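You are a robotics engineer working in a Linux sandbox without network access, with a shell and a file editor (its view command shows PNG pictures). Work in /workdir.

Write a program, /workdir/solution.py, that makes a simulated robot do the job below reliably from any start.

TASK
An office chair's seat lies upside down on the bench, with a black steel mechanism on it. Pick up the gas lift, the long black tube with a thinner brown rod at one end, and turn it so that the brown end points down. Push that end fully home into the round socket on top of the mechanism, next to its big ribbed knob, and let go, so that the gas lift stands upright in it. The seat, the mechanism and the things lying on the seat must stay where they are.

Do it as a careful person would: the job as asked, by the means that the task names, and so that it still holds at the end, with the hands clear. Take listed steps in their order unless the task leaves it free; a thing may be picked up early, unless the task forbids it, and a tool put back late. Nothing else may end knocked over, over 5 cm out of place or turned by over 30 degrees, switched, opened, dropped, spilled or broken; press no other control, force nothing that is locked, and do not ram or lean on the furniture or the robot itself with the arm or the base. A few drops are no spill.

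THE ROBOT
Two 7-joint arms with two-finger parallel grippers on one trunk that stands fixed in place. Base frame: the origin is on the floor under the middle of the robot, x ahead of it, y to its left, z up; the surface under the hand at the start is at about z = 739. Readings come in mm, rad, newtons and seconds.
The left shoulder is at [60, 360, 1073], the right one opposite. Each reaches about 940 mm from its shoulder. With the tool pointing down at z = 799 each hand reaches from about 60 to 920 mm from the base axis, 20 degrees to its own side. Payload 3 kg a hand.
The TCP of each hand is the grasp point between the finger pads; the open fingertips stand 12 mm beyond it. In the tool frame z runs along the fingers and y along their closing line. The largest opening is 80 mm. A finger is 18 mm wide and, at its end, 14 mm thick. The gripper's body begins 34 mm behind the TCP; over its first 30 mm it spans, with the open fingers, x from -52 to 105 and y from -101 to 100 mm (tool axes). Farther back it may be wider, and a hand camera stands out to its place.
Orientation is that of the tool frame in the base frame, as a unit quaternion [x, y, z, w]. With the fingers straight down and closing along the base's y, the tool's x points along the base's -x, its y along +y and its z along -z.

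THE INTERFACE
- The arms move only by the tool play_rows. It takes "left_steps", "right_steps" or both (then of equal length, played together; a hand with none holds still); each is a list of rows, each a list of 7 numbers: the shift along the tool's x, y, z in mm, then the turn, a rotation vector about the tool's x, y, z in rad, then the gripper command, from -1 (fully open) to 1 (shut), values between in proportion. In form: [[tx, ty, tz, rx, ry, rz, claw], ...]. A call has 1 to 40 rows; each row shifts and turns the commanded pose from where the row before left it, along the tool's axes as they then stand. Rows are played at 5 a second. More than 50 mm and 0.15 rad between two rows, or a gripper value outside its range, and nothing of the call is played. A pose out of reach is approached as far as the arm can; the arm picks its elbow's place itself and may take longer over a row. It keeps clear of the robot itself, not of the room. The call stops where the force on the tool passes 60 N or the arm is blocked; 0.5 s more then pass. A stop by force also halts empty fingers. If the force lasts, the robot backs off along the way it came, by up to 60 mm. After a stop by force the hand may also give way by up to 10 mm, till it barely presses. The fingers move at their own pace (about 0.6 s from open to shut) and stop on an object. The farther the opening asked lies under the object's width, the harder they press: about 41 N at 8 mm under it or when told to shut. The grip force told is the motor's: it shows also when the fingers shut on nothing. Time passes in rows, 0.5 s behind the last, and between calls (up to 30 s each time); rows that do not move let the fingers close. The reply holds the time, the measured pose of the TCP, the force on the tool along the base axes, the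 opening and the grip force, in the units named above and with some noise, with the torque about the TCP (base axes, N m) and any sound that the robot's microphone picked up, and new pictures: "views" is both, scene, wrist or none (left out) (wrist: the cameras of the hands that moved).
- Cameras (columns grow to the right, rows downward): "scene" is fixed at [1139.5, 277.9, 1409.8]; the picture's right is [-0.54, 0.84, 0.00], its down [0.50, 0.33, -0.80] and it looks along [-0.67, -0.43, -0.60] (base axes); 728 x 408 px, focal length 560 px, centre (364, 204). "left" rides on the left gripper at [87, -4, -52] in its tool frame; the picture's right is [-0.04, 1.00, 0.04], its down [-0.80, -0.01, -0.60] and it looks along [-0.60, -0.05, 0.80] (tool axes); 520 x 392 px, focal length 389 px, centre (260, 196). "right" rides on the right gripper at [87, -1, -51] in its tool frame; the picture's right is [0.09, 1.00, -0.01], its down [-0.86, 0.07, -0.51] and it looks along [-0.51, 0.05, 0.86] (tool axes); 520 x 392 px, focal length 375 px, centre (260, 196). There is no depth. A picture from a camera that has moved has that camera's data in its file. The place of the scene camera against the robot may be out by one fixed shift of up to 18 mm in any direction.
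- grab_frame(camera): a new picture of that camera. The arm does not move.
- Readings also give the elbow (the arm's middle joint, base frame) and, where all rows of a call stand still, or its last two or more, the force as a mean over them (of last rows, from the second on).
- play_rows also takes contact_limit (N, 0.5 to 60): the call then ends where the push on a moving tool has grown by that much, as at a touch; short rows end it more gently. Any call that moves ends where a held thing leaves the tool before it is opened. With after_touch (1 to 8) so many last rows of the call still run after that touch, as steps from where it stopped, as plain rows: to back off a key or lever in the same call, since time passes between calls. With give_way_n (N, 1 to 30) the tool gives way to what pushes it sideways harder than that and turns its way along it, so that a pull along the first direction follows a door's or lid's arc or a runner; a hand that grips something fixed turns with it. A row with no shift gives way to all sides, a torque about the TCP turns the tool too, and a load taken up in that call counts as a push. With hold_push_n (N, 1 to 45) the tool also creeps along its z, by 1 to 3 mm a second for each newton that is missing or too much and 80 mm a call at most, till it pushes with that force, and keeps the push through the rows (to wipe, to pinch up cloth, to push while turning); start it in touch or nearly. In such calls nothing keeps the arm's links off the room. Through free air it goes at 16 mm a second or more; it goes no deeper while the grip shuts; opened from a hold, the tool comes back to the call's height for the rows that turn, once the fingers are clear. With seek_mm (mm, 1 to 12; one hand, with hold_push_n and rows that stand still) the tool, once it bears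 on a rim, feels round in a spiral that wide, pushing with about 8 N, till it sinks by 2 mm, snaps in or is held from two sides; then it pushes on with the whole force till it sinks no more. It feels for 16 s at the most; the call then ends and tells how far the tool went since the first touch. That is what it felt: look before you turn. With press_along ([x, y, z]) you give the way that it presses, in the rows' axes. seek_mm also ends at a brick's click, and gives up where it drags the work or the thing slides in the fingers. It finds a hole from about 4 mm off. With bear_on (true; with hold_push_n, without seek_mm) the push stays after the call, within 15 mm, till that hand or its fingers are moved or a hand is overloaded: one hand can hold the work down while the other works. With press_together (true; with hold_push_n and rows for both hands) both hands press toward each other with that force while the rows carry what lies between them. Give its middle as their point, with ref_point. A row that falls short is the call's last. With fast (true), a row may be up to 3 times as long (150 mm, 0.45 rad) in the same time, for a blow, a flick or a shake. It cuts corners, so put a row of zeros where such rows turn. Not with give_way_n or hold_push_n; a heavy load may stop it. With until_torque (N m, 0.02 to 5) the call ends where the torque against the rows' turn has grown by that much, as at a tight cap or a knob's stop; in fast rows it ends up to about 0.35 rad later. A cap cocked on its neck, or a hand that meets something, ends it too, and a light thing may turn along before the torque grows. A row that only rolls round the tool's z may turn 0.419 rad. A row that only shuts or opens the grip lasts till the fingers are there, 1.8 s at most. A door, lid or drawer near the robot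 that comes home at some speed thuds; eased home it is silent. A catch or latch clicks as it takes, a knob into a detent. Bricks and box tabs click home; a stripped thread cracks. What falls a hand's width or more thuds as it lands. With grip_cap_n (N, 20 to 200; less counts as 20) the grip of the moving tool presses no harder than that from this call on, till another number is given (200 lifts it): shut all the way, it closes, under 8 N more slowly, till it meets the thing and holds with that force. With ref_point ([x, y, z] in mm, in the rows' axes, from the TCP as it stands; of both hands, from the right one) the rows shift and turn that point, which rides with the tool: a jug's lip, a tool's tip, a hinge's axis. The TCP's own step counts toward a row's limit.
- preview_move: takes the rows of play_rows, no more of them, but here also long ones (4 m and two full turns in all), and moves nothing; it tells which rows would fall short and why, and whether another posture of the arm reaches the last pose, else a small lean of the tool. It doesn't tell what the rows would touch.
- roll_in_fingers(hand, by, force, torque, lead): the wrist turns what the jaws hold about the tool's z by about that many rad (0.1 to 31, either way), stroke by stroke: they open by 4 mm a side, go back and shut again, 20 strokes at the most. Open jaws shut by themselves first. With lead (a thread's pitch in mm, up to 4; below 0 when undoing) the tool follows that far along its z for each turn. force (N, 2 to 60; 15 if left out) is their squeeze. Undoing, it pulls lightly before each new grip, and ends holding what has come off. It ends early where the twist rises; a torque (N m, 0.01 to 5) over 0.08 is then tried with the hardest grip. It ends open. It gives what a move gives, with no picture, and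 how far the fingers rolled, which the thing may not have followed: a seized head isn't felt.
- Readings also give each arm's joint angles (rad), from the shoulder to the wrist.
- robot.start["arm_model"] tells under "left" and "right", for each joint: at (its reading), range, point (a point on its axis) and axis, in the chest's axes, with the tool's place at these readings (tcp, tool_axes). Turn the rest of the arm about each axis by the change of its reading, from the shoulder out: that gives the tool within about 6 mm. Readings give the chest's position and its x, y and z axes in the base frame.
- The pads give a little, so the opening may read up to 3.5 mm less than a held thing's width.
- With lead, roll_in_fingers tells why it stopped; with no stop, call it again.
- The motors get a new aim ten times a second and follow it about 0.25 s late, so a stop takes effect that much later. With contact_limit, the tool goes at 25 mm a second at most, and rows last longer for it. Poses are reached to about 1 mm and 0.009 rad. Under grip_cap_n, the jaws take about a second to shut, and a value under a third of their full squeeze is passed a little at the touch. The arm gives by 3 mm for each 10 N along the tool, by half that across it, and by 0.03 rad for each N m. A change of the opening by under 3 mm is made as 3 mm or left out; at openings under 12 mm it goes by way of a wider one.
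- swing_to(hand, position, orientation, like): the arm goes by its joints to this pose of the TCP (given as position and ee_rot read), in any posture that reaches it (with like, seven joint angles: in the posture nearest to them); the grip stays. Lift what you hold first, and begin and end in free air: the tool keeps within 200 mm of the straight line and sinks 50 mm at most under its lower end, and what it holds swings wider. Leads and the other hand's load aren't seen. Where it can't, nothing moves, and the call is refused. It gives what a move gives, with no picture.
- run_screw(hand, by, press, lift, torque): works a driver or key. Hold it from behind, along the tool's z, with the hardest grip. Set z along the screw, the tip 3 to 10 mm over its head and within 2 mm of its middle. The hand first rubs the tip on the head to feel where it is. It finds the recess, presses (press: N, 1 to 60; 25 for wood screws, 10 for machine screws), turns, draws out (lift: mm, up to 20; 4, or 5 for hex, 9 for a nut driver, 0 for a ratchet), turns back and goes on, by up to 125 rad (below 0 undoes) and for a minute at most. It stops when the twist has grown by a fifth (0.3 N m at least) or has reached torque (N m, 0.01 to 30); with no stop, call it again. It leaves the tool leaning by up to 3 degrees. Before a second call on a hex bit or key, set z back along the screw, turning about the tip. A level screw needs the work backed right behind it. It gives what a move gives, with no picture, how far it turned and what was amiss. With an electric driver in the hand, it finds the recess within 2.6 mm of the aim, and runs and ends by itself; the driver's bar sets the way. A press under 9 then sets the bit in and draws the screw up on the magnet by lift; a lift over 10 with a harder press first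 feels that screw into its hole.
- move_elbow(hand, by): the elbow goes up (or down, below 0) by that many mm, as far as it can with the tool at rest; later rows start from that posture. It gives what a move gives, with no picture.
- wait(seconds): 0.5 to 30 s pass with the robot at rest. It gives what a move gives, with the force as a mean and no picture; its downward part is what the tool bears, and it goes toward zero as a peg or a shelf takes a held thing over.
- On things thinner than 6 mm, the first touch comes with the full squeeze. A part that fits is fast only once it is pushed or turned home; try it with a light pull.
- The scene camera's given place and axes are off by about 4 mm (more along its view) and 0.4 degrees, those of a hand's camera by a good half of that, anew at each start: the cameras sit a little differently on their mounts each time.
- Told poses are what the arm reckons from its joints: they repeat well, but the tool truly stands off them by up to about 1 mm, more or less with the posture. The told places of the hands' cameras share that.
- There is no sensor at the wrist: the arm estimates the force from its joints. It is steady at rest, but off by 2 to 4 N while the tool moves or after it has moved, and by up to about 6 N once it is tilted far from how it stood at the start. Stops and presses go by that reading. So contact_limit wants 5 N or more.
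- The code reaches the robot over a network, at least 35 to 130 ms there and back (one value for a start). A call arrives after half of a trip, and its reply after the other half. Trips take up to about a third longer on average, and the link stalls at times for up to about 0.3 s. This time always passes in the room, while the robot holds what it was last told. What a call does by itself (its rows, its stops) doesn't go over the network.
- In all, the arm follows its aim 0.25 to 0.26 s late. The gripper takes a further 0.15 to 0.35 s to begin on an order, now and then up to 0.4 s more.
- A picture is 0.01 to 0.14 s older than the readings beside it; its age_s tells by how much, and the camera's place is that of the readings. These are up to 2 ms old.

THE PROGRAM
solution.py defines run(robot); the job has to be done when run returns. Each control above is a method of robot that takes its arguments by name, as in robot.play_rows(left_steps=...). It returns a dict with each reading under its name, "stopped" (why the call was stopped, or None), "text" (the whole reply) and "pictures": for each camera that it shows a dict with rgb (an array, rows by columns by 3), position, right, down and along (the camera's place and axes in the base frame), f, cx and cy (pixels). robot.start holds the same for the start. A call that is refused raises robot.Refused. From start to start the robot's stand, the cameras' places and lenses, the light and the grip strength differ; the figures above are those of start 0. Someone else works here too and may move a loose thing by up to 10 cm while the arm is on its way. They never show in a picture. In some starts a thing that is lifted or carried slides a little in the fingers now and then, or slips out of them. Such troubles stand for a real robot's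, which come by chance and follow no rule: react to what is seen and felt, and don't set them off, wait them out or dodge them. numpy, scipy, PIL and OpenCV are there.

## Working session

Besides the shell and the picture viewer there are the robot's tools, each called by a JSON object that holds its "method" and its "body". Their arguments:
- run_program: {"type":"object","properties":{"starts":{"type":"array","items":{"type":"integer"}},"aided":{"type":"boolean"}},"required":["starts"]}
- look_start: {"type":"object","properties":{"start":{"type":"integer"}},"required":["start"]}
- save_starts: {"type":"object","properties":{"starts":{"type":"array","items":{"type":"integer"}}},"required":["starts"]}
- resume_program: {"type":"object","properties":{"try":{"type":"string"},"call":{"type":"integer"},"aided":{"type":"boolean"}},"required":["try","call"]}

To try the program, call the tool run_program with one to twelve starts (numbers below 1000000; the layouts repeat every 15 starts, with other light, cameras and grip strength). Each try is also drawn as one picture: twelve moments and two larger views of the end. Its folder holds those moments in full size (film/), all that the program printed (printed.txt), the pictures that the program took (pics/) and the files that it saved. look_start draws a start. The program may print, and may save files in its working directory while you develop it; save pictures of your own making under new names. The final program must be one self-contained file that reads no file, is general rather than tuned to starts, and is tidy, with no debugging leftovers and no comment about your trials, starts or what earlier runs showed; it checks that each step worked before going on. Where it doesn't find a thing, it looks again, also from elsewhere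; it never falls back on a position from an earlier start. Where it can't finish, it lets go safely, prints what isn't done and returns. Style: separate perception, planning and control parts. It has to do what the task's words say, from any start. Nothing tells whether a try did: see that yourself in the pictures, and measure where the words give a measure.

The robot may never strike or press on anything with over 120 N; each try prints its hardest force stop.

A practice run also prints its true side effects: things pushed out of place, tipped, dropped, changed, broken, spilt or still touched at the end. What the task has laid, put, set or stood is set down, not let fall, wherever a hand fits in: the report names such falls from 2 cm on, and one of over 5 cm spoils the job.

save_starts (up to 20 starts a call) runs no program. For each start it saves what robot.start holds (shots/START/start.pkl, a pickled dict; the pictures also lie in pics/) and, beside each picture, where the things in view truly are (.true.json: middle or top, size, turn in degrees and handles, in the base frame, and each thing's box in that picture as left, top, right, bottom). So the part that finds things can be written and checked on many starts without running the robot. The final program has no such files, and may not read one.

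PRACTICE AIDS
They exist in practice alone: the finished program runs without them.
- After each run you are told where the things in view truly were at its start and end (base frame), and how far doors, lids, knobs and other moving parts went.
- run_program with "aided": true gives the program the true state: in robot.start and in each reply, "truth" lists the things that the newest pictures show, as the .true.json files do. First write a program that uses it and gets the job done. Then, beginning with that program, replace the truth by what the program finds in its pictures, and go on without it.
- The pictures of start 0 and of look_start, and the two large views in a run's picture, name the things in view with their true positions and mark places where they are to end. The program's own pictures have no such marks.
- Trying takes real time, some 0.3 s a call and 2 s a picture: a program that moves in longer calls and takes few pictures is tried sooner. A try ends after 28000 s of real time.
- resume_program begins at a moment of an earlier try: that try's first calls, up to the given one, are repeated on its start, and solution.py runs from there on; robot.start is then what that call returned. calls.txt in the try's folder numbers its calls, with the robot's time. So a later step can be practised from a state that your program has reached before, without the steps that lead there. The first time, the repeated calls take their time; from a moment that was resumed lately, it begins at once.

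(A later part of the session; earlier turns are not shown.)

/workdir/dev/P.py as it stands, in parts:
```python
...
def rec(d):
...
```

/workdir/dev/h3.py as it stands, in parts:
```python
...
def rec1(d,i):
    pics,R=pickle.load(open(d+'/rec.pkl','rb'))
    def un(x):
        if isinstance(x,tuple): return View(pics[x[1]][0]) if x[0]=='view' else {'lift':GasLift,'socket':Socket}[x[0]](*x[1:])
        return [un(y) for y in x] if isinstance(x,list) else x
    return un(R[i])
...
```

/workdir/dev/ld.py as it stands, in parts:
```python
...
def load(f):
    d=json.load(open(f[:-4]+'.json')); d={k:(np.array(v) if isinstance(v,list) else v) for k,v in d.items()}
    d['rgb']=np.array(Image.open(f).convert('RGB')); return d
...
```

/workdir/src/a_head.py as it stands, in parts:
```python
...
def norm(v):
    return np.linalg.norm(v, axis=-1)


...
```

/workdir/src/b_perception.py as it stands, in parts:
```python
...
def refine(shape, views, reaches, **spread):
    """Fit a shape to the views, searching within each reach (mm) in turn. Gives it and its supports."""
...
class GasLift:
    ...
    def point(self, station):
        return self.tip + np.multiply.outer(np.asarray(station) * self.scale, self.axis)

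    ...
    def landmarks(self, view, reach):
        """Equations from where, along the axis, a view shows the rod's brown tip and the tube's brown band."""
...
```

```bash
cd /workdir && dev/T 039_start139 "find_gas|TROUBLE|thud|stopped|draw_nearer|raise_upright" 130 | cut -c1-130
```

```text
 >> find GasLift(tip=array([971.94, -23.19, 659.89]), axis=array([-0.71, -0.71, 0.02]), scale=0.925616870272116)
29 reach_round<draw_nearer r [ 725.9 -209.1 892.4] F [ 2. 0.6 -0.8] w 63.0 
30 reach_round<draw_nearer r [ 728. -212.1 882.9] F [-0.1 -0.2 -2.2] w 63.0 
32 reach_round<draw_nearer r [ 734.6 -223.6 795. ] F [ 1.3 -0.9 -0.6] w 63.0 
34 reach_round<draw_nearer r [ 741.2 -229.8 731. ] F [ 0.6 1.5 -2.4] w 63.0 
36 reach_round<draw_nearer r C [ 751. -239.1 668.3] F [-0.9 1.1 -0.7] w 63.0 
37 draw_nearer<pick r [ 750.8 -238.8 668.4] F [-1.1 0.3 -1.3] w 46.0 
38 draw_nearer<pick r [ 750.4 -238.4 674.5] F [-1.2 -0.3 -3.2] w 46.0 
39 draw_nearer<pick r C [ 661.7 -327.5 674.6] F [ 1. 1.9 -1.2] w 46.0 
40 draw_nearer<pick r [ 659.9 -328.9 668.7] F [-1. -1.4 -0.2] w 46.0 
41 draw_nearer<pick r [ 661. -328.4 668.5] F [-1.6 0.3 -1.3] w 63.0 
42 draw_nearer<pick r [ 652.6 -321.4 727.3] F [ 0.1 -1.1 -1.3] w 63.0 
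43 draw_nearer<pick r [ 630.7 -300.8 894.1] F [ 0.4 0.7 -0.6] w 63.0 
!! TROUBLE the gas lift lay too far away and had to be drawn nearer
 >> find lift [ 885.21 -110.7 658.69] ax [-40.65 -40.37 1.06] k 0.964 err tip [ 8.92 -2.48 -5.31] s260 [-0.43 -6.34 -0.67] k 1.039
82 preview raise_upright right hand would fall short: row 3, 4, 5, 6, 7, 8, 9, 10, 11, 12, 13, 14 (row 3: the arm is stretched; sh
83 preview raise_upright right hand would fall short: row 3, 4, 5, 6, 7, 8, 9, 10, 11, 12, 13, 14 (row 3: the arm is stretched; sh
84 preview raise_upright right hand would fall short: row 3, 4, 5, 6, 7, 8, 9, 10, 11, 12, 13, 14 (row 3: the arm is stretched; sh
85 preview raise_upright right hand would fall short: row 3, 4, 5, 6, 7, 8, 9, 10, 11, 12, 13, 14 (row 3: the arm is stretched; sh
86 preview raise_upright right hand would fall short: row 3, 4, 5, 6, 7, 8, 9, 10, 11, 12, 13, 14 (row 3: the arm is stretched; sh
87 preview raise_upright right hand would fall short: row 3, 4, 5, 6, 7, 8, 9, 10, 11, 12, 13, 14 (row 3: the arm is stretched; sh
88 preview raise_upright right hand would fall short: row 3, 4, 5, 6, 7, 8, 9, 10, 11, 12, 13, 14 (row 3: the arm is stretched; sh
89 preview raise_upright right hand would fall short: row 3, 4, 5, 6, 7, 8, 9, 10, 11, 12, 13, 14 (row 3: the arm is stretched; sh
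90 preview raise_upright right hand would fall short: row 3, 4, 5, 6, 7, 8, 9, 10, 11, 12, 13, 14 (row 3: the arm is stretched; sh
91 preview raise_upright right hand would fall short: row 4, 5, 6, 7, 8, 9, 10, 11, 12, 13, 14 (row 4: the arm is stretched; short
92 preview raise_upright right hand would fall short: row 4, 5, 6, 7, 8, 9, 10, 11, 12, 13, 14 (row 4: the arm is stretched; short
93 preview raise_upright right hand would fall short: row 4, 5, 6, 7, 8, 9, 10, 11, 12, 13, 14 (row 4: the arm is stretched; short
94 raise_upright r [ 750.4 -239.1 681.1] F [ 0.9 0.2 -10.7] w 45.8 
95 raise_upright r [ 750.3 -246.3 814.3] F [-0.9 1. -9.5] w 45.8 
97 raise_upright r [ 749.1 -247.1 996.2] F [ 1.2 -0.6 -8.3] w 45.8 
137 carry<carry l C [ 876.7 84. 1019. ] F [-0.6 -1.3 -8.5] w 45.8 STOP 32
168 lower_into_socket l C [855.8 197.5 996.2] F [-0.9 -0.9 -4.4] w 45.8 STOP 13
```

{"method": "run_program", "body": {"starts": [141,145,146,148,151,152,154,156,160,161,162,163]}}

```text
start 141: the program ran to its end; ended at 136 s after 112 calls; force stops 0; side effects: none; picture: runs/040_start141/film.png
truly, at the start (base frame, mm): tilt housing middle [740.0, 120.0, 751.0], turned to -0.0 degrees (shut 0.0, open 10.0); tilt tension knob middle [699.0, 122.0, 801.0], turned to 0.0 degrees (shut 0.0, open 720.0); machine screw middle [650.0, 76.0, 732.0], turned -93.0 degrees; machine screw middle [739.0, 199.0, 727.0], turned 77.0 degrees; chair tilt mechanism middle [759.0, 119.0, 741.0], turned -93.0 degrees; long cross-head screwdriver middle [637.0, 23.0, 735.0], turned -17.0 degrees; gas lift outer tube middle [539.0, -181.0, 676.0], slid to -0.0 (shut 0.0, open 94.0); chair seat middle [753.0, 118.0, 693.0], turned -93.0 degrees; seat height lever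 middle [767.0, -77.0, 765.0], turned to -0.0 degrees (shut 0.0, open 9.0); gas lift middle [708.0, -194.0, 676.0], turned -94.0 degrees
truly, at the end (base frame, mm): tilt housing middle [740.0, 120.0, 751.0], turned to -0.0 degrees (shut 0.0, open 10.0); gas lift outer tube middle [781.0, 118.0, 1019.0], slid to -0.0 (shut 0.0, open 94.0); gas lift middle [781.0, 118.0, 848.0], turned -174.0 degrees; seat height lever middle [767.0, -77.0, 765.0], turned to -0.0 degrees (shut 0.0, open 9.0); tilt tension knob middle [699.0, 122.0, 801.0], turned to 0.0 degrees (shut 0.0, open 720.0); long cross-head screwdriver middle [637.0, 23.0, 735.0], turned -17.0 degrees; machine screw middle [650.0, 76.0, 732.0], turned -93.0 degrees; chair tilt mechanism middle [759.0, 119.0, 741.0], turned -93.0 degrees; chair seat middle [753.0, 118.0, 693.0], turned -93.0 degrees; machine screw middle [739.0, 199.0, 727.0], turned 77.0 degrees; left-hand loop armrest middle [862.0, 576.0, 706.0], turned 109.0 degrees; sponge middle [753.0, -375.0, 668.0]
truly, parts that move: tilt housing turns from 0 (shut) to 10 (open) degrees: -0 at the start, -0 to -0 on the way, -0 at the end; tilt tension knob turns from 0 (shut) to 720 (open) degrees: 0 at the start, 0 to 0 on the way, 0 at the end; gas lift outer tube slides from 0 (shut) to 94 (open) mm: -0 at the start, -0 to -0 on the way, -0 at the end; seat height lever turns from 0 (shut) to 9 (open) degrees: -0 at the start, -0 to -0 on the way, -0 at the end; castor wheel turns from 0 (shut) to 360 (open) degrees: 0 at the start, 0 to 0 on the way, 0 at the end; castor wheel turns from 0 (shut) to 360 (open) degrees: 0 at the start, 0 to 0 on the way, 0 at the end
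Setback: the gas lift is no longer where it was seen.
Done: the gas lift stands in the socket, pushed home.

start 145: the program ran to its end; ended at 580 s after 475 calls; force stops 0; side effects: none; picture: runs/040_start145/film.png
truly, at the start (base frame, mm): tilt housing middle [835.0, 120.0, 733.0], turned to -0.0 degrees (shut 0.0, open 10.0); gas lift outer tube middle [628.0, -151.0, 658.0], slid to -0.0 (shut 0.0, open 92.0); tilt tension knob middle [795.0, 124.0, 782.0], turned to 0.0 degrees (shut 0.0, open 720.0); machine screw middle [744.0, 81.0, 714.0], turned -96.0 degrees; seat height lever middle [852.0, -75.0, 746.0], turned to -0.0 degrees (shut 0.0, open 9.0); long cross-head screwdriver middle [730.0, 30.0, 716.0], turned -20.0 degrees; gas lift middle [794.0, -171.0, 658.0], turned -97.0 degrees; machine screw middle [838.0, 197.0, 709.0], turned 74.0 degrees; chair tilt mechanism middle [853.0, 118.0, 723.0], turned -96.0 degrees; chair seat middle [848.0, 118.0, 675.0], turned -96.0 degrees
truly, at the end (base frame, mm): tilt housing middle [836.0, 120.0, 733.0], turned to -0.0 degrees (shut 0.0, open 10.0); gas lift outer tube middle [876.0, 116.0, 996.0], slid to -0.0 (shut 0.0, open 92.0); gas lift middle [876.0, 116.0, 828.0], turned -86.0 degrees; tilt tension knob middle [796.0, 124.0, 782.0], turned to 0.0 degrees (shut 0.0, open 720.0); long cross-head screwdriver middle [729.0, 30.0, 716.0], turned -20.0 degrees; machine screw middle [744.0, 82.0, 714.0], turned -96.0 degrees; seat height lever middle [853.0, -75.0, 746.0], turned to -0.0 degrees (shut 0.0, open 9.0); chair tilt mechanism middle [854.0, 118.0, 723.0], turned -96.0 degrees; chair seat middle [848.0, 118.0, 675.0], turned -96.0 degrees
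truly, parts that move: tilt housing turns from 0 (shut) to 10 (open) degrees: -0 at the start, -0 to -0 on the way, -0 at the end; gas lift outer tube slides from 0 (shut) to 92 (open) mm: -0 at the start, -0 to -0 on the way, -0 at the end; tilt tension knob turns from 0 (shut) to 720 (open) degrees: 0 at the start, 0 to 0 on the way, 0 at the end; seat height lever turns from 0 (shut) to 9 (open) degrees: -0 at the start, -0 to -0 on the way, -0 at the end; castor wheel turns from 0 (shut) to 360 (open) degrees: 0 at the start, 0 to 0 on the way, 0 at the end; castor wheel turns from 0 (shut) to 360 (open) degrees: 0 at the start, 0 to 0 on the way, 0 at the end; castor wheel turns from 0 (shut) to 360 (open) degrees: 0 at the start, 0 to 0 on the way, 0 at the end
Setback: the gas lift slipped out of the fingers.
Setback: the fingers met something on their way round the tube.
Setback: the gas lift slipped out of the fingers.
Setback: the fingers met something on their way round the tube.
Setback: the fingers met something on their way round the tube.
Setback: the gas lift slipped out of the fingers.
Setback: the fingers met something on their way round the tube.
Done: the gas lift stands in the socket, pushed home.

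start 146: the program ran to its end; ended at 217 s after 175 calls; force stops 0; side effects: none; picture: runs/040_start146/film.png
truly, at the start (base frame, mm): tilt housing middle [743.0, 261.0, 740.0], turned to -0.0 degrees (shut 0.0, open 10.0); tilt tension knob middle [702.0, 257.0, 789.0], turned to 0.0 degrees (shut 0.0, open 720.0); gas lift outer tube middle [582.0, -75.0, 665.0], slid to -0.0 (shut 0.0, open 93.0); machine screw middle [661.0, 205.0, 721.0], turned -84.0 degrees; machine screw middle [729.0, 338.0, 716.0], turned 86.0 degrees; chair tilt mechanism middle [761.0, 263.0, 729.0], turned -84.0 degrees; gas lift middle [749.0, -47.0, 665.0], turned -80.0 degrees; long cross-head screwdriver middle [657.0, 151.0, 723.0], turned -8.0 degrees; chair seat middle [756.0, 262.0, 682.0], turned -84.0 degrees; seat height lever middle [800.0, 73.0, 753.0], turned to -0.0 degrees (shut 0.0, open 9.0)
truly, at the end (base frame, mm): tilt housing middle [742.0, 261.0, 740.0], turned to -0.0 degrees (shut 0.0, open 10.0); gas lift outer tube middle [783.0, 265.0, 1005.0], slid to -0.0 (shut 0.0, open 93.0); gas lift middle [783.0, 265.0, 836.0], turned -134.0 degrees; tilt tension knob middle [701.0, 256.0, 789.0], turned to 0.0 degrees (shut 0.0, open 720.0); seat height lever middle [799.0, 72.0, 753.0], turned to -0.0 degrees (shut 0.0, open 9.0); machine screw middle [729.0, 338.0, 716.0], turned 86.0 degrees; long cross-head screwdriver middle [656.0, 151.0, 723.0], turned -8.0 degrees; chair tilt mechanism middle [760.0, 263.0, 729.0], turned -84.0 degrees; machine screw middle [661.0, 205.0, 721.0], turned -84.0 degrees; chair seat middle [756.0, 262.0, 682.0], turned -84.0 degrees
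truly, parts that move: tilt housing turns from 0 (shut) to 10 (open) degrees: -0 at the start, -0 to -0 on the way, -0 at the end; tilt tension knob turns from 0 (shut) to 720 (open) degrees: 0 at the start, 0 to 0 on the way, 0 at the end; gas lift outer tube slides from 0 (shut) to 93 (open) mm: -0 at the start, -0 to -0 on the way, -0 at the end; seat height lever turns from 0 (shut) to 9 (open) degrees: -0 at the start, -0 to -0 on the way, -0 at the end; castor wheel turns from 0 (shut) to 360 (open) degrees: -0 at the start, -0 to -0 on the way, -0 at the end; castor wheel turns from 0 (shut) to 360 (open) degrees: -0 at the start, -0 to -0 on the way, -0 at the end; castor wheel turns from 0 (shut) to 360 (open) degrees: -0 at the start, -0 to -0 on the way, -0 at the end
Setback: the gas lift slipped out of the fingers.
Done: the gas lift stands in the socket, pushed home.

start 148: the program ran to its end; ended at 113 s after 76 calls; force stops 0; side effects: none; picture: runs/040_start148/film.png
truly, at the start (base frame, mm): tilt housing middle [733.0, 73.0, 836.0], turned to -0.0 degrees (shut 0.0, open 10.0); tilt tension knob middle [687.0, 76.0, 891.0], turned to 0.0 degrees (shut 0.0, open 720.0); machine screw middle [732.0, 161.0, 809.0], turned 76.0 degrees; machine screw middle [631.0, 26.0, 814.0], turned -94.0 degrees; chair tilt mechanism middle [753.0, 72.0, 824.0], turned -94.0 degrees; chair seat middle [747.0, 71.0, 771.0], turned -94.0 degrees; gas lift outer tube middle [502.0, -261.0, 752.0], slid to -0.0 (shut 0.0, open 104.0); long cross-head screwdriver middle [617.0, -33.0, 816.0], turned -18.0 degrees; seat height lever middle [761.0, -146.0, 851.0], turned to -0.0 degrees (shut 0.0, open 9.0); gas lift middle [690.0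, -273.0, 752.0], turned -94.0 degrees
truly, at the end (base frame, mm): tilt housing middle [733.0, 73.0, 836.0], turned to -0.0 degrees (shut 0.0, open 10.0); gas lift outer tube middle [778.0, 70.0, 1133.0], slid to -0.0 (shut 0.0, open 104.0); gas lift middle [778.0, 70.0, 944.0], turned 177.0 degrees; seat height lever middle [761.0, -146.0, 851.0], turned to -0.0 degrees (shut 0.0, open 9.0); tilt tension knob middle [687.0, 76.0, 891.0], turned to 0.0 degrees (shut 0.0, open 720.0); long cross-head screwdriver middle [617.0, -33.0, 816.0], turned -18.0 degrees; machine screw middle [632.0, 26.0, 814.0], turned -94.0 degrees; chair tilt mechanism middle [753.0, 72.0, 824.0], turned -94.0 degrees; machine screw middle [732.0, 161.0, 809.0], turned 76.0 degrees; chair seat middle [747.0, 71.0, 771.0], turned -94.0 degrees
truly, parts that move: tilt housing turns from 0 (shut) to 10 (open) degrees: -0 at the start, -0 to -0 on the way, -0 at the end; tilt tension knob turns from 0 (shut) to 720 (open) degrees: 0 at the start, 0 to 0 on the way, 0 at the end; gas lift outer tube slides from 0 (shut) to 104 (open) mm: -0 at the start, -0 to -0 on the way, -0 at the end; seat height lever turns from 0 (shut) to 9 (open) degrees: -0 at the start, -0 to -0 on the way, -0 at the end; castor wheel turns from 0 (shut) to 360 (open) degrees: 0 at the start, 0 to 0 on the way, 0 at the end; castor wheel turns from 0 (shut) to 360 (open) degrees: 0 at the start, 0 to 0 on the way, 0 at the end
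Done: the gas lift stands in the socket, pushed home.

start 151: the program ran to its end; ended at 238 s after 182 calls; force stops 1, the hardest at 60 N; side effects: none; picture: runs/040_start151/film.png
truly, at the start (base frame, mm): tilt housing middle [726.0, 202.0, 806.0], turned to -0.0 degrees (shut 0.0, open 10.0); tilt tension knob middle [682.0, 202.0, 859.0], turned to 0.0 degrees (shut 0.0, open 720.0); gas lift outer tube middle [526.0, -129.0, 725.0], slid to -0.0 (shut 0.0, open 100.0); machine screw middle [633.0, 150.0, 785.0], turned -90.0 degrees; seat height lever middle [767.0, -6.0, 821.0], turned to -0.0 degrees (shut 0.0, open 9.0); long cross-head screwdriver middle [623.0, 93.0, 788.0], turned -14.0 degrees; machine screw middle [720.0, 286.0, 780.0], turned 80.0 degrees; gas lift middle [708.0, -128.0, 725.0], turned -90.0 degrees; chair tilt mechanism middle [746.0, 202.0, 795.0], turned -90.0 degrees; chair seat middle [741.0, 201.0, 744.0], turned -90.0 degrees
truly, at the end (base frame, mm): tilt housing middle [727.0, 202.0, 806.0], turned to -0.0 degrees (shut 0.0, open 10.0); gas lift outer tube middle [771.0, 203.0, 1091.0], slid to -0.0 (shut 0.0, open 100.0); gas lift middle [771.0, 203.0, 910.0], turned 83.0 degrees; seat height lever middle [768.0, -6.0, 821.0], turned to -0.0 degrees (shut 0.0, open 9.0); tilt tension knob middle [683.0, 202.0, 859.0], turned to 0.0 degrees (shut 0.0, open 720.0); long cross-head screwdriver middle [623.0, 93.0, 788.0], turned -14.0 degrees; machine screw middle [633.0, 150.0, 785.0], turned -90.0 degrees; chair tilt mechanism middle [747.0, 202.0, 795.0], turned -90.0 degrees; machine screw middle [720.0, 286.0, 780.0], turned 80.0 degrees; chair seat middle [741.0, 201.0,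 744.0], turned -90.0 degrees
truly, parts that move: tilt housing turns from 0 (shut) to 10 (open) degrees: -0 at the start, -0 to -0 on the way, -0 at the end; tilt tension knob turns from 0 (shut) to 720 (open) degrees: 0 at the start, 0 to 0 on the way, 0 at the end; gas lift outer tube slides from 0 (shut) to 100 (open) mm: -0 at the start, -0 to -0 on the way, -0 at the end; seat height lever turns from 0 (shut) to 9 (open) degrees: -0 at the start, -0 to -0 on the way, -0 at the end; castor wheel turns from 0 (shut) to 360 (open) degrees: 0 at the start, 0 to 0 on the way, 0 at the end
Setback: the gas lift slipped out of the fingers.
Setback: the fingers met something on their way round the tube.
Done: the gas lift stands in the socket, pushed home.

start 152: the program ran to its end; ended at 94 s after 72 calls; force stops 0; side effects: none; picture: runs/040_start152/film.png
truly, at the start (base frame, mm): tilt housing middle [757.0, 146.0, 758.0], turned to -0.0 degrees (shut 0.0, open 10.0); tilt tension knob middle [716.0, 146.0, 808.0], turned to 0.0 degrees (shut 0.0, open 720.0); gas lift outer tube middle [566.0, -151.0, 683.0], slid to -0.0 (shut 0.0, open 93.0); machine screw middle [669.0, 99.0, 739.0], turned -91.0 degrees; seat height lever middle [791.0, -50.0, 772.0], turned to -0.0 degrees (shut 0.0, open 9.0); gas lift middle [735.0, -163.0, 683.0], turned -94.0 degrees; machine screw middle [753.0, 224.0, 734.0], turned 79.0 degrees; long cross-head screwdriver middle [658.0, 46.0, 741.0], turned -15.0 degrees; chair tilt mechanism middle [776.0, 145.0, 748.0], turned -91.0 degrees; chair seat middle [771.0, 145.0, 700.0], turned -91.0 degrees; sponge middle [827.0, -390.0, 674.0]
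truly, at the end (base frame, mm): tilt housing middle [757.0, 146.0, 758.0], turned to -0.0 degrees (shut 0.0, open 10.0); gas lift outer tube middle [798.0, 145.0, 1025.0], slid to -0.0 (shut 0.0, open 93.0); gas lift middle [798.0, 145.0, 855.0], turned 174.0 degrees; seat height lever middle [791.0, -50.0, 772.0], turned to -0.0 degrees (shut 0.0, open 9.0); tilt tension knob middle [716.0, 146.0, 808.0], turned to 0.0 degrees (shut 0.0, open 720.0); long cross-head screwdriver middle [658.0, 46.0, 741.0], turned -15.0 degrees; machine screw middle [669.0, 99.0, 739.0], turned -91.0 degrees; chair tilt mechanism middle [776.0, 145.0, 748.0], turned -91.0 degrees; chair seat middle [771.0, 145.0, 700.0], turned -91.0 degrees; machine screw middle [753.0, 224.0, 734.0], turned 79.0 degrees
truly, parts that move: tilt housing turns from 0 (shut) to 10 (open) degrees: -0 at the start, -0 to -0 on the way, -0 at the end; tilt tension knob turns from 0 (shut) to 720 (open) degrees: 0 at the start, 0 to 0 on the way, 0 at the end; gas lift outer tube slides from 0 (shut) to 93 (open) mm: -0 at the start, -0 to -0 on the way, -0 at the end; seat height lever turns from 0 (shut) to 9 (open) degrees: -0 at the start, -0 to -0 on the way, -0 at the end; castor wheel turns from 0 (shut) to 360 (open) degrees: 0 at the start, 0 to 0 on the way, 0 at the end; castor wheel turns from 0 (shut) to 360 (open) degrees: 0 at the start, 0 to 0 on the way, 0 at the end
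Done: the gas lift stands in the socket, pushed home.

start 154: the program ran to its end; ended at 165 s after 132 calls; force stops 0; side effects: none; picture: runs/040_start154/film.png
truly, at the start (base frame, mm): tilt housing middle [817.0, 191.0, 740.0], turned to -0.0 degrees (shut 0.0, open 10.0); tilt tension knob middle [776.0, 187.0, 789.0], turned to 0.0 degrees (shut 0.0, open 720.0); gas lift outer tube middle [660.0, -114.0, 665.0], slid to -0.0 (shut 0.0, open 93.0); machine screw middle [733.0, 136.0, 721.0], turned -85.0 degrees; machine screw middle [805.0, 268.0, 716.0], turned 84.0 degrees; gas lift middle [828.0, -110.0, 665.0], turned -89.0 degrees; chair tilt mechanism middle [835.0, 192.0, 730.0], turned -85.0 degrees; seat height lever middle [869.0, 1.0, 753.0], turned to -0.0 degrees (shut 0.0, open 9.0)
truly, at the end (base frame, mm): tilt housing middle [817.0, 191.0, 740.0], turned to -0.0 degrees (shut 0.0, open 10.0); gas lift outer tube middle [857.0, 194.0, 1005.0], slid to -0.0 (shut 0.0, open 93.0); gas lift middle [857.0, 194.0, 836.0], turned -138.0 degrees; tilt tension knob middle [776.0, 187.0, 789.0], turned to 0.0 degrees (shut 0.0, open 720.0); machine screw middle [805.0, 268.0, 716.0], turned 84.0 degrees; seat height lever middle [869.0, 1.0, 753.0], turned to -0.0 degrees (shut 0.0, open 9.0); long cross-head screwdriver middle [728.0, 82.0, 723.0], turned -10.0 degrees; chair tilt mechanism middle [835.0, 192.0, 730.0], turned -85.0 degrees; machine screw middle [733.0, 136.0, 721.0], turned -85.0 degrees; chair seat middle [830.0, 191.0, 682.0], turned -85.0 degrees
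truly, parts that move: tilt housing turns from 0 (shut) to 10 (open) degrees: -0 at the start, -0 to -0 on the way, -0 at the end; tilt tension knob turns from 0 (shut) to 720 (open) degrees: 0 at the start, 0 to 0 on the way, 0 at the end; gas lift outer tube slides from 0 (shut) to 93 (open) mm: -0 at the start, -0 to -0 on the way, -0 at the end; seat height lever turns from 0 (shut) to 9 (open) degrees: -0 at the start, -0 to -0 on the way, -0 at the end; castor wheel turns from 0 (shut) to 360 (open) degrees: 0 at the start, 0 to 0 on the way, 0 at the end; castor wheel turns from 0 (shut) to 360 (open) degrees: 0 at the start, 0 to 0 on the way, 0 at the end; castor wheel turns from 0 (shut) to 360 (open) degrees: 0 at the start, 0 to 0 on the way, 0 at the end
Done: the gas lift stands in the socket, pushed home.

start 156: the program ran to its end; ended at 527 s after 442 calls; force stops 0; side effects: none; picture: runs/040_start156/film.png
truly, at the start (base frame, mm): tilt housing middle [740.0, 119.0, 751.0], turned to -0.0 degrees (shut 0.0, open 10.0); tilt tension knob middle [699.0, 122.0, 801.0], turned to 0.0 degrees (shut 0.0, open 720.0); gas lift outer tube middle [538.0, -181.0, 676.0], slid to -0.0 (shut 0.0, open 94.0); seat height lever middle [767.0, -77.0, 765.0], turned to -0.0 degrees (shut 0.0, open 9.0); gas lift middle [708.0, -194.0, 676.0], turned -94.0 degrees; machine screw middle [650.0, 76.0, 732.0], turned -93.0 degrees; long cross-head screwdriver middle [637.0, 23.0, 735.0], turned -17.0 degrees; machine screw middle [739.0, 198.0, 727.0], turned 77.0 degrees; sponge middle [753.0, -375.0, 668.0]; chair tilt mechanism middle [759.0, 118.0, 741.0], turned -93.0 degrees; chair seat middle [753.0, 118.0, 693.0], turned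 -93.0 degrees
truly, at the end (base frame, mm): tilt housing middle [742.0, 120.0, 751.0], turned to -0.0 degrees (shut 0.0, open 10.0); gas lift outer tube middle [783.0, 118.0, 1019.0], slid to -0.0 (shut 0.0, open 94.0); gas lift middle [783.0, 118.0, 848.0], turned -7.0 degrees; tilt tension knob middle [701.0, 123.0, 801.0], turned to 0.0 degrees (shut 0.0, open 720.0); seat height lever middle [768.0, -76.0, 765.0], turned to -0.0 degrees (shut 0.0, open 9.0); long cross-head screwdriver middle [637.0, 23.0, 734.0], turned -17.0 degrees; machine screw middle [739.0, 199.0, 727.0], turned 77.0 degrees; machine screw middle [650.0, 77.0, 732.0], turned -93.0 degrees; chair tilt mechanism middle [761.0, 119.0, 741.0], turned -93.0 degrees; chair seat middle [753.0, 118.0, 693.0], turned -93.0 degrees
truly, parts that move: tilt housing turns from 0 (shut) to 10 (open) degrees: -0 at the start, -0 to -0 on the way, -0 at the end; tilt tension knob turns from 0 (shut) to 720 (open) degrees: 0 at the start, 0 to 0 on the way, 0 at the end; gas lift outer tube slides from 0 (shut) to 94 (open) mm: -0 at the start, -0 to -0 on the way, -0 at the end; seat height lever turns from 0 (shut) to 9 (open) degrees: -0 at the start, -0 to -0 on the way, -0 at the end; castor wheel turns from 0 (shut) to 360 (open) degrees: 0 at the start, 0 to 0 on the way, 0 at the end
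Setback: the gas lift slipped out of the fingers.
Setback: the gas lift slipped out of the fingers.
Setback: the fingers met something on their way round the tube.
Setback: the gas lift slipped out of the fingers.
Setback: the fingers met something on their way round the tube.
Setback: the fingers met something on their way round the tube.
Done: the gas lift stands in the socket, pushed home.

start 160: the program ran to its end; ended at 158 s after 115 calls; force stops 0; side effects: none; picture: runs/040_start160/film.png
truly, at the start (base frame, mm): tilt housing middle [835.0, 120.0, 733.0], turned to -0.0 degrees (shut 0.0, open 10.0); gas lift outer tube middle [628.0, -151.0, 658.0], slid to -0.0 (shut 0.0, open 92.0); tilt tension knob middle [795.0, 124.0, 782.0], turned to 0.0 degrees (shut 0.0, open 720.0); gas lift middle [794.0, -171.0, 658.0], turned -97.0 degrees; seat height lever middle [853.0, -75.0, 746.0], turned to -0.0 degrees (shut 0.0, open 9.0); long cross-head screwdriver middle [730.0, 30.0, 716.0], turned -20.0 degrees; machine screw middle [744.0, 82.0, 714.0], turned -96.0 degrees; machine screw middle [838.0, 197.0, 709.0], turned 74.0 degrees; chair tilt mechanism middle [853.0, 118.0, 723.0], turned -96.0 degrees; chair seat middle [848.0, 118.0, 675.0], turned -96.0 degrees
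truly, at the end (base frame, mm): tilt housing middle [835.0, 120.0, 733.0], turned to -0.0 degrees (shut 0.0, open 10.0); gas lift outer tube middle [875.0, 116.0, 996.0], slid to -0.0 (shut 0.0, open 92.0); gas lift middle [875.0, 116.0, 828.0], turned -143.0 degrees; tilt tension knob middle [795.0, 124.0, 782.0], turned to 0.0 degrees (shut 0.0, open 720.0); seat height lever middle [853.0, -75.0, 746.0], turned to -0.0 degrees (shut 0.0, open 9.0); machine screw middle [838.0, 197.0, 709.0], turned 74.0 degrees; long cross-head screwdriver middle [730.0, 30.0, 716.0], turned -20.0 degrees; machine screw middle [744.0, 82.0, 714.0], turned -96.0 degrees; chair tilt mechanism middle [853.0, 118.0, 723.0], turned -96.0 degrees; chair seat middle [848.0, 118.0, 675.0], turned -96.0 degrees
truly, parts that move: tilt housing turns from 0 (shut) to 10 (open) degrees: -0 at the start, -0 to -0 on the way, -0 at the end; gas lift outer tube slides from 0 (shut) to 92 (open) mm: -0 at the start, -0 to -0 on the way, -0 at the end; tilt tension knob turns from 0 (shut) to 720 (open) degrees: 0 at the start, 0 to 0 on the way, 0 at the end; seat height lever turns from 0 (shut) to 9 (open) degrees: -0 at the start, -0 to -0 on the way, -0 at the end; castor wheel turns from 0 (shut) to 360 (open) degrees: -0 at the start, -0 to -0 on the way, -0 at the end; castor wheel turns from 0 (shut) to 360 (open) degrees: -0 at the start, -0 to -0 on the way, -0 at the end; castor wheel turns from 0 (shut) to 360 (open) degrees: -0 at the start, -0 to -0 on the way, -0 at the end
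Done: the gas lift stands in the socket, pushed home.

start 161: the program ran to its end; ended at 254 s after 202 calls; force stops 0; side effects: none; picture: runs/040_start161/film.png
truly, at the start (base frame, mm): tilt housing middle [743.0, 261.0, 740.0], turned to -0.0 degrees (shut 0.0, open 10.0); gas lift outer tube middle [582.0, -75.0, 665.0], slid to -0.0 (shut 0.0, open 93.0); tilt tension knob middle [702.0, 257.0, 789.0], turned to 0.0 degrees (shut 0.0, open 720.0); machine screw middle [729.0, 338.0, 716.0], turned 86.0 degrees; machine screw middle [661.0, 205.0, 721.0], turned -84.0 degrees; gas lift middle [749.0, -47.0, 665.0], turned -80.0 degrees; long cross-head screwdriver middle [657.0, 151.0, 723.0], turned -8.0 degrees; seat height lever middle [800.0, 73.0, 753.0], turned to -0.0 degrees (shut 0.0, open 9.0); chair tilt mechanism middle [761.0, 263.0, 729.0], turned -84.0 degrees; chair seat middle [756.0, 262.0, 682.0], turned -84.0 degrees; short cross-head screwdriver middle [596.0, 769.0, 653.0], turned -84.0 degrees
truly, at the end (base frame, mm): tilt housing middle [744.0, 262.0, 740.0], turned to -0.0 degrees (shut 0.0, open 10.0); gas lift outer tube middle [785.0, 266.0, 1005.0], slid to -0.0 (shut 0.0, open 93.0); gas lift middle [785.0, 266.0, 836.0], turned -78.0 degrees; tilt tension knob middle [703.0, 257.0, 789.0], turned to 0.0 degrees (shut 0.0, open 720.0); machine screw middle [729.0, 338.0, 716.0], turned 86.0 degrees; machine screw middle [661.0, 205.0, 721.0], turned -84.0 degrees; long cross-head screwdriver middle [656.0, 151.0, 723.0], turned -8.0 degrees; chair tilt mechanism middle [762.0, 264.0, 729.0], turned -84.0 degrees; seat height lever middle [801.0, 73.0, 753.0], turned to -0.0 degrees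 (shut 0.0, open 9.0); chair seat middle [756.0, 262.0, 682.0], turned -84.0 degrees
truly, parts that move: tilt housing turns from 0 (shut) to 10 (open) degrees: -0 at the start, -0 to -0 on the way, -0 at the end; gas lift outer tube slides from 0 (shut) to 93 (open) mm: -0 at the start, -0 to -0 on the way, -0 at the end; tilt tension knob turns from 0 (shut) to 720 (open) degrees: 0 at the start, 0 to 0 on the way, 0 at the end; seat height lever turns from 0 (shut) to 9 (open) degrees: -0 at the start, -0 to -0 on the way, -0 at the end; castor wheel turns from 0 (shut) to 360 (open) degrees: -0 at the start, -0 to -0 on the way, -0 at the end
Setback: the gas lift slipped out of the fingers.
Setback: the fingers met something on their way round the tube.
Done: the gas lift stands in the socket, pushed home.

start 162: the program ran to its end; ended at 721 s after 817 calls; force stops 0; side effects: none; picture: runs/040_start162/film.png
truly, at the start (base frame, mm): tilt housing middle [719.0, 196.0, 796.0], turned to -0.0 degrees (shut 0.0, open 10.0); tilt tension knob middle [675.0, 193.0, 850.0], turned to 0.0 degrees (shut 0.0, open 720.0); seat height lever middle [772.0, -9.0, 811.0], turned to -0.0 degrees (shut 0.0, open 9.0); machine screw middle [708.0, 279.0, 771.0], turned 83.0 degrees; machine screw middle [628.0, 139.0, 776.0], turned -86.0 degrees; long cross-head screwdriver middle [622.0, 81.0, 778.0], turned -10.0 degrees; chair tilt mechanism middle [739.0, 197.0, 786.0], turned -86.0 degrees; gas lift middle [720.0, -135.0, 716.0], turned -86.0 degrees; gas lift outer tube middle [539.0, -146.0, 716.0], slid to -0.0 (shut 0.0, open 100.0); chair seat middle [733.0, 196.0, 734.0], turned -86.0 degrees
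truly, at the end (base frame, mm): tilt housing middle [719.0, 196.0, 796.0], turned to -0.0 degrees (shut 0.0, open 10.0)
truly, parts that move: tilt housing turns from 0 (shut) to 10 (open) degrees: -0 at the start, -0 to -0 on the way, -0 at the end; tilt tension knob turns from 0 (shut) to 720 (open) degrees: 0 at the start, 0 to 0 on the way, 0 at the end; seat height lever turns from 0 (shut) to 9 (open) degrees: -0 at the start, -0 to -0 on the way, -0 at the end; gas lift outer tube slides from 0 (shut) to 100 (open) mm: -0 at the start, -0 to -0 on the way, -0 at the end; castor wheel turns from 0 (shut) to 360 (open) degrees: 0 at the start, 0 to 0 on the way, 0 at the end; castor wheel turns from 0 (shut) to 360 (open) degrees: 0 at the start, 0 to 0 on the way, 0 at the end; castor wheel turns from 0 (shut) to 360 (open) degrees: 0 at the start, 0 to 0 on the way, 0 at the end; castor wheel turns from 0 (shut) to 360 (open) degrees: 47 at the start, 47 to 47 on the way, 47 at the end
Setback: the gas lift slipped out of the fingers.
Setback: the gas lift slipped out of the fingers.
Setback: no hand reaches the gas lift.
Setback: no hand reaches the gas lift.
Setback: no hand reaches the gas lift.
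Setback: no hand reaches the gas lift.
Setback: no hand reaches the gas lift.
Setback: no hand reaches the gas lift.
Setback: no hand reaches the gas lift.
Setback: no hand reaches the gas lift.
Setback: no hand reaches the gas lift.
Setback: no hand reaches the gas lift.
Setback: no hand reaches the gas lift.
Setback: no hand reaches the gas lift.
Not done: the gas lift is not home in the socket.

start 163: the program ran to its end; ended at 102 s after 76 calls; force stops 0; side effects: none; picture: runs/040_start163/film.png
truly, at the start (base frame, mm): tilt housing middle [752.0, 72.0, 802.0], turned to -0.0 degrees (shut 0.0, open 10.0); gas lift outer tube middle [530.0, -245.0, 722.0], slid to -0.0 (shut 0.0, open 100.0); tilt tension knob middle [708.0, 75.0, 856.0], turned to 0.0 degrees (shut 0.0, open 720.0); gas lift middle [711.0, -256.0, 722.0], turned -94.0 degrees; seat height lever middle [779.0, -138.0, 817.0], turned to -0.0 degrees (shut 0.0, open 9.0); machine screw middle [655.0, 27.0, 782.0], turned -94.0 degrees; long cross-head screwdriver middle [641.0, -30.0, 784.0], turned -18.0 degrees; machine screw middle [751.0, 156.0, 776.0], turned 76.0 degrees; chair tilt mechanism middle [771.0, 71.0, 791.0], turned -94.0 degrees
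truly, at the end (base frame, mm): tilt housing middle [752.0, 72.0, 802.0], turned to -0.0 degrees (shut 0.0, open 10.0); gas lift outer tube middle [796.0, 69.0, 1088.0], slid to -0.0 (shut 0.0, open 100.0); gas lift middle [796.0, 69.0, 906.0], turned -177.0 degrees; seat height lever middle [779.0, -138.0, 817.0], turned to -0.0 degrees (shut 0.0, open 9.0); tilt tension knob middle [708.0, 75.0, 856.0], turned to 0.0 degrees (shut 0.0, open 720.0); long cross-head screwdriver middle [641.0, -30.0, 784.0], turned -18.0 degrees; machine screw middle [655.0, 27.0, 782.0], turned -94.0 degrees; chair tilt mechanism middle [772.0, 71.0, 791.0], turned -94.0 degrees; machine screw middle [751.0, 156.0, 776.0], turned 76.0 degrees; chair seat middle [766.0, 70.0, 740.0], turned -94.0 degrees
truly, parts that move: tilt housing turns from 0 (shut) to 10 (open) degrees: -0 at the start, -0 to -0 on the way, -0 at the end; gas lift outer tube slides from 0 (shut) to 100 (open) mm: -0 at the start, -0 to -0 on the way, -0 at the end; tilt tension knob turns from 0 (shut) to 720 (open) degrees: 0 at the start, 0 to 0 on the way, 0 at the end; seat height lever turns from 0 (shut) to 9 (open) degrees: -0 at the start, -0 to -0 on the way, -0 at the end
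Done: the gas lift stands in the socket, pushed home.
```

```bash
cd /workdir && for s in 162 151 141 145 156; do echo == $s; dev/T 040_start$s "find_gas|follow.*None|thud|stopped|raise_upright.* play" 95 | grep -v preview | grep -v roll_clear | head -$([ $s = 141 ] && echo 3 || echo 8); done; dev/S 040_start162 "preview choose" 200 | head -5 | cut -c1-200
```

```text
== 162
 >> find lift [ 806.56 -130.13 715.19] ax [-57.18 -3.76 0.21] k 1.015
35 raise_upright r [ 607.8 -139.7 733.1] F [ -0.6 -0.8 -10.9] w 48.8 
36 raise_upright r [ 689. -136.7 899.6] F [-2.5 -1.1 1. ] w 0.0 LEFT 18
 >> find lift [ 921.85 -266.64 718.84] ax [-53.7 -19.98 0.07] k 1.010
85 raise_upright r [ 736.3 -335.3 733.7] F [-0.9 -0.1 -9.9] w 49.4 
86 raise_upright r [ 829.5 -302.5 1038. ] F [ 0. 1.9 -7.5] w 49.4 
100 carry<carry r C [ 817.4 -220.4 1047.7] F [1.2 2. 1.4] w 50.8 thud STOP 10
 >> find lift [ 949.18 -364.73 716.55] ax [41.37 39.65 0.37] k 1.035
== 151
 >> find lift [ 797.33 -126.22 730. ] ax [-57.3 -0.35 0.26] k 1.015
35 raise_upright r [ 594.7 -126.2 742.4] F [ 1.4 -1.6 -10.7] w 49.0 
36 raise_upright r [ 635.4 -125.7 865.7] F [ 1. -1.6 -0.5] w 0.0 LEFT 10
 >> find lift [790.09 -97.94 736.26] ax [-57.08 4.98 -0.91] k 0.996
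76 reach_round<take r C [590.4 -86.8 779. ] F [ 0.5 -0.7 -1.2] w 67.7 STOP 6
 >> find lift [ 790.68 -136.81 730.9 ] ax [-57.06 5.2 -0.08] k 1.010
130 raise_upright r [ 589.7 -116.9 741.3] F [ 0.4 -2.8 -10.3] w 49.6 
131 raise_upright r [ 787.1 -135.7 1054.9] F [ 1.7 -2.9 -11.5] w 49.6 
== 141
 >> find lift [ 789.33 -197.14 677.56] ax [-57.12 4.52 0.78] k 0.958
 >> follow None
 >> find lift [ 789.8 -197.2 677.27] ax [-57.11 4.58 0.75] k 0.959
== 145
 >> find lift [ 874.54 -179.07 667.02] ax [-56.82 7.22 -1.62] k 0.925
35 raise_upright r [ 694. -157.5 676. ] F [ -1.5 1.1 -10.5] w 45.0 
36 raise_upright r [ 714.1 -166.3 768.4] F [ 1. 1.7 -3.3] w 0.0 LEFT 8
 >> find None
 >> find None
 >> find lift [ 868.64 -101.55 662.5 ] ax [-57.22 -2.96 0.24] k 0.950
112 reach_round<take r C [ 683.8 -120.2 710.8] F [1.6 0.4 0.7] w 63.0 STOP 6
 >> find lift [ 877.57 -172.35 662.47] ax [-57.23 -2.7 0.65] k 0.952
== 156
 >> find lift [ 794.83 -199.78 681.9 ] ax [-57.12 4.6 0.07] k 0.954
35 raise_upright r [ 605.5 -184.5 694.2] F [ 2. 1.4 -8.6] w 45.8 
36 raise_upright r [ 613.3 -185.3 750.4] F [-0.1 1. -1.4] w 23.0 LEFT 5
 >> find lift [ 795.64 -188.15 681.44] ax [-57.16 3.99 -0.05] k 0.958
79 raise_upright r [ 607.3 -174.2 692.1] F [-1. -1. -9.] w 46.1 
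80 raise_upright r [ 624.3 -180.6 766.7] F [0.6 1.2 0.4] w 0.0 LEFT 6
 >> find None
 >> find None
132 preview choose_grip<pick right hand would fall short: row 6, 7, 8, 9, 10, 11 (row 6: the arm is stretched; short by 57.0 mm and 0.227 rad; no clear posture reaches the last pose from here)
133 preview choose_grip<pick right hand would fall short: row 5, 6, 7, 8, 9, 10, 11 (row 5: the arm is stretched; short by 12.0 mm and 0.035 rad; no clear posture reaches the last pose from here)
134 preview choose_grip<pick right hand would fall short: row 6, 7, 8, 9, 10, 11 (row 6: the arm is stretched; short by 5.0 mm and 0.017 rad; no clear posture reaches the last pose from here)
135 preview choose_grip<pick right hand would fall short: row 7, 8, 9, 10, 11 (row 7: the arm is stretched; short by 9.0 mm and 0.035 rad; no clear posture reaches the last pose from here)
136 preview choose_grip<pick right hand would fall short: row 9, 10, 11 (row 9: joint 7 at its end (1 is at the shoulder); short by 51.0 mm and 0.262 rad; no clear posture reaches the last pose from h
```

```bash
cd /workdir && dev/S 040_start162 "^(9[89]|10[0-7]) |locate_held" 150 | sed 's/stopped.*/STOP/'; grep -n "60 N\|passed\|blocked" runs/040_start151/log.txt | cut -c1-50,140-420; dev/S 040_start151 "roll_clear.*(contact|hold)" 120; cat > dev/h4.py <<'E'
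import sys; sys.path.insert(0,'dev')
from P import *
from h3 import rec1
R=pickle.load(open('runs/040_start141/rec.pkl','rb'))[1]
i=[i for i,r in enumerate(R) if r[0]=='follow_gas_lift' and r[2] is None][0]
n,(lift,st,v),r=rec1('runs/040_start141',i)
free,s=refine(lift,[v],(16.,8.),station=st,turn=.03,rescale=.01)
print('d',norm(v.eye-lift.point(st)).round(),'sup',s,'move',(free.point(st)-lift.point(st)).round(),len(free.landmarks(v,15.)))
E
python dev/h4.py
```

```text
 >> locate_held lift [ 856.51 -272.9 829.31] ax [-7.13 -7.87 56.31] k 1.025
99 preview carry<bring_to_socket right hand would fall short: row 2, 3 (row 2: the arm is stretched; short by 47.0 mm and 0.14 rad; another posture of
100 t 109.5 carry<carry r {'contact_limit': 8.0} [ 817.4 -220.4 1047.7] F [1.2 2. 1.4] w 50.8 thud STOP
101 t 111.3 carry<carry r [ 817.1 -220.1 1087.5] F [-0.1 1.1 3. ] w 0.0 
102 t 112.9 clear_empty_hands wait r [ 817.1 -220.2 1087.6] F [-0.2 1. 2.9] w 0.0 
104 t 114.0 clear_empty_hands l [ 430.3 359.8 1253.1] F [ 0.6 0.2 -1. ] w 80.0 
105 t 115.7 clear_empty_hands r [ 817.2 -220.3 1087.5] F [-0.1 1. 2.9] w 67.6 
106 t 117.9 clear_empty_hands r [ 787.5 -272.3 1090.1] F [-0.4 2.6 2.5] w 67.6 
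107 t 119.7 clear_empty_hands r [ 702.6 -419.7 1096.5] F [0.9 1.5 2.1] w 67.6 
165:175 t 226.9 push_home play_ r {'hold_push_n': 3 1.14] snap stopped in row 5 (right hand): the force on the tool passed its limit at 60 N (the readings are from after the stop); the commanded pose is now the measured one 
82 t 96.2 roll_clear<pick r {'contact_limit': 8.0} [593. -80.5 761.8] F [ 0.9 -0.8 -0.5] w 0.0 stopped in row 16 (right 
83 t 99.0 roll_clear<pick r {'hold_push_n': 8.0} [ 589.6 -116.3 760.7] F [-4.6 -0.4 6.2] w 0.0 
86 t 105.0 roll_clear<pick r {'contact_limit': 8.0} [591.3 -98.9 761.6] F [ 0.4 -0.1 1.6] w 0.0 stopped in row 15 (right
87 t 107.8 roll_clear<pick r {'hold_push_n': 8.0} [ 588.3 -133.4 761.4] F [-5.6 -0.2 10.5] w 0.0 
d 146.0 sup [0.81] move [ 15.   3. -14.] 1
```

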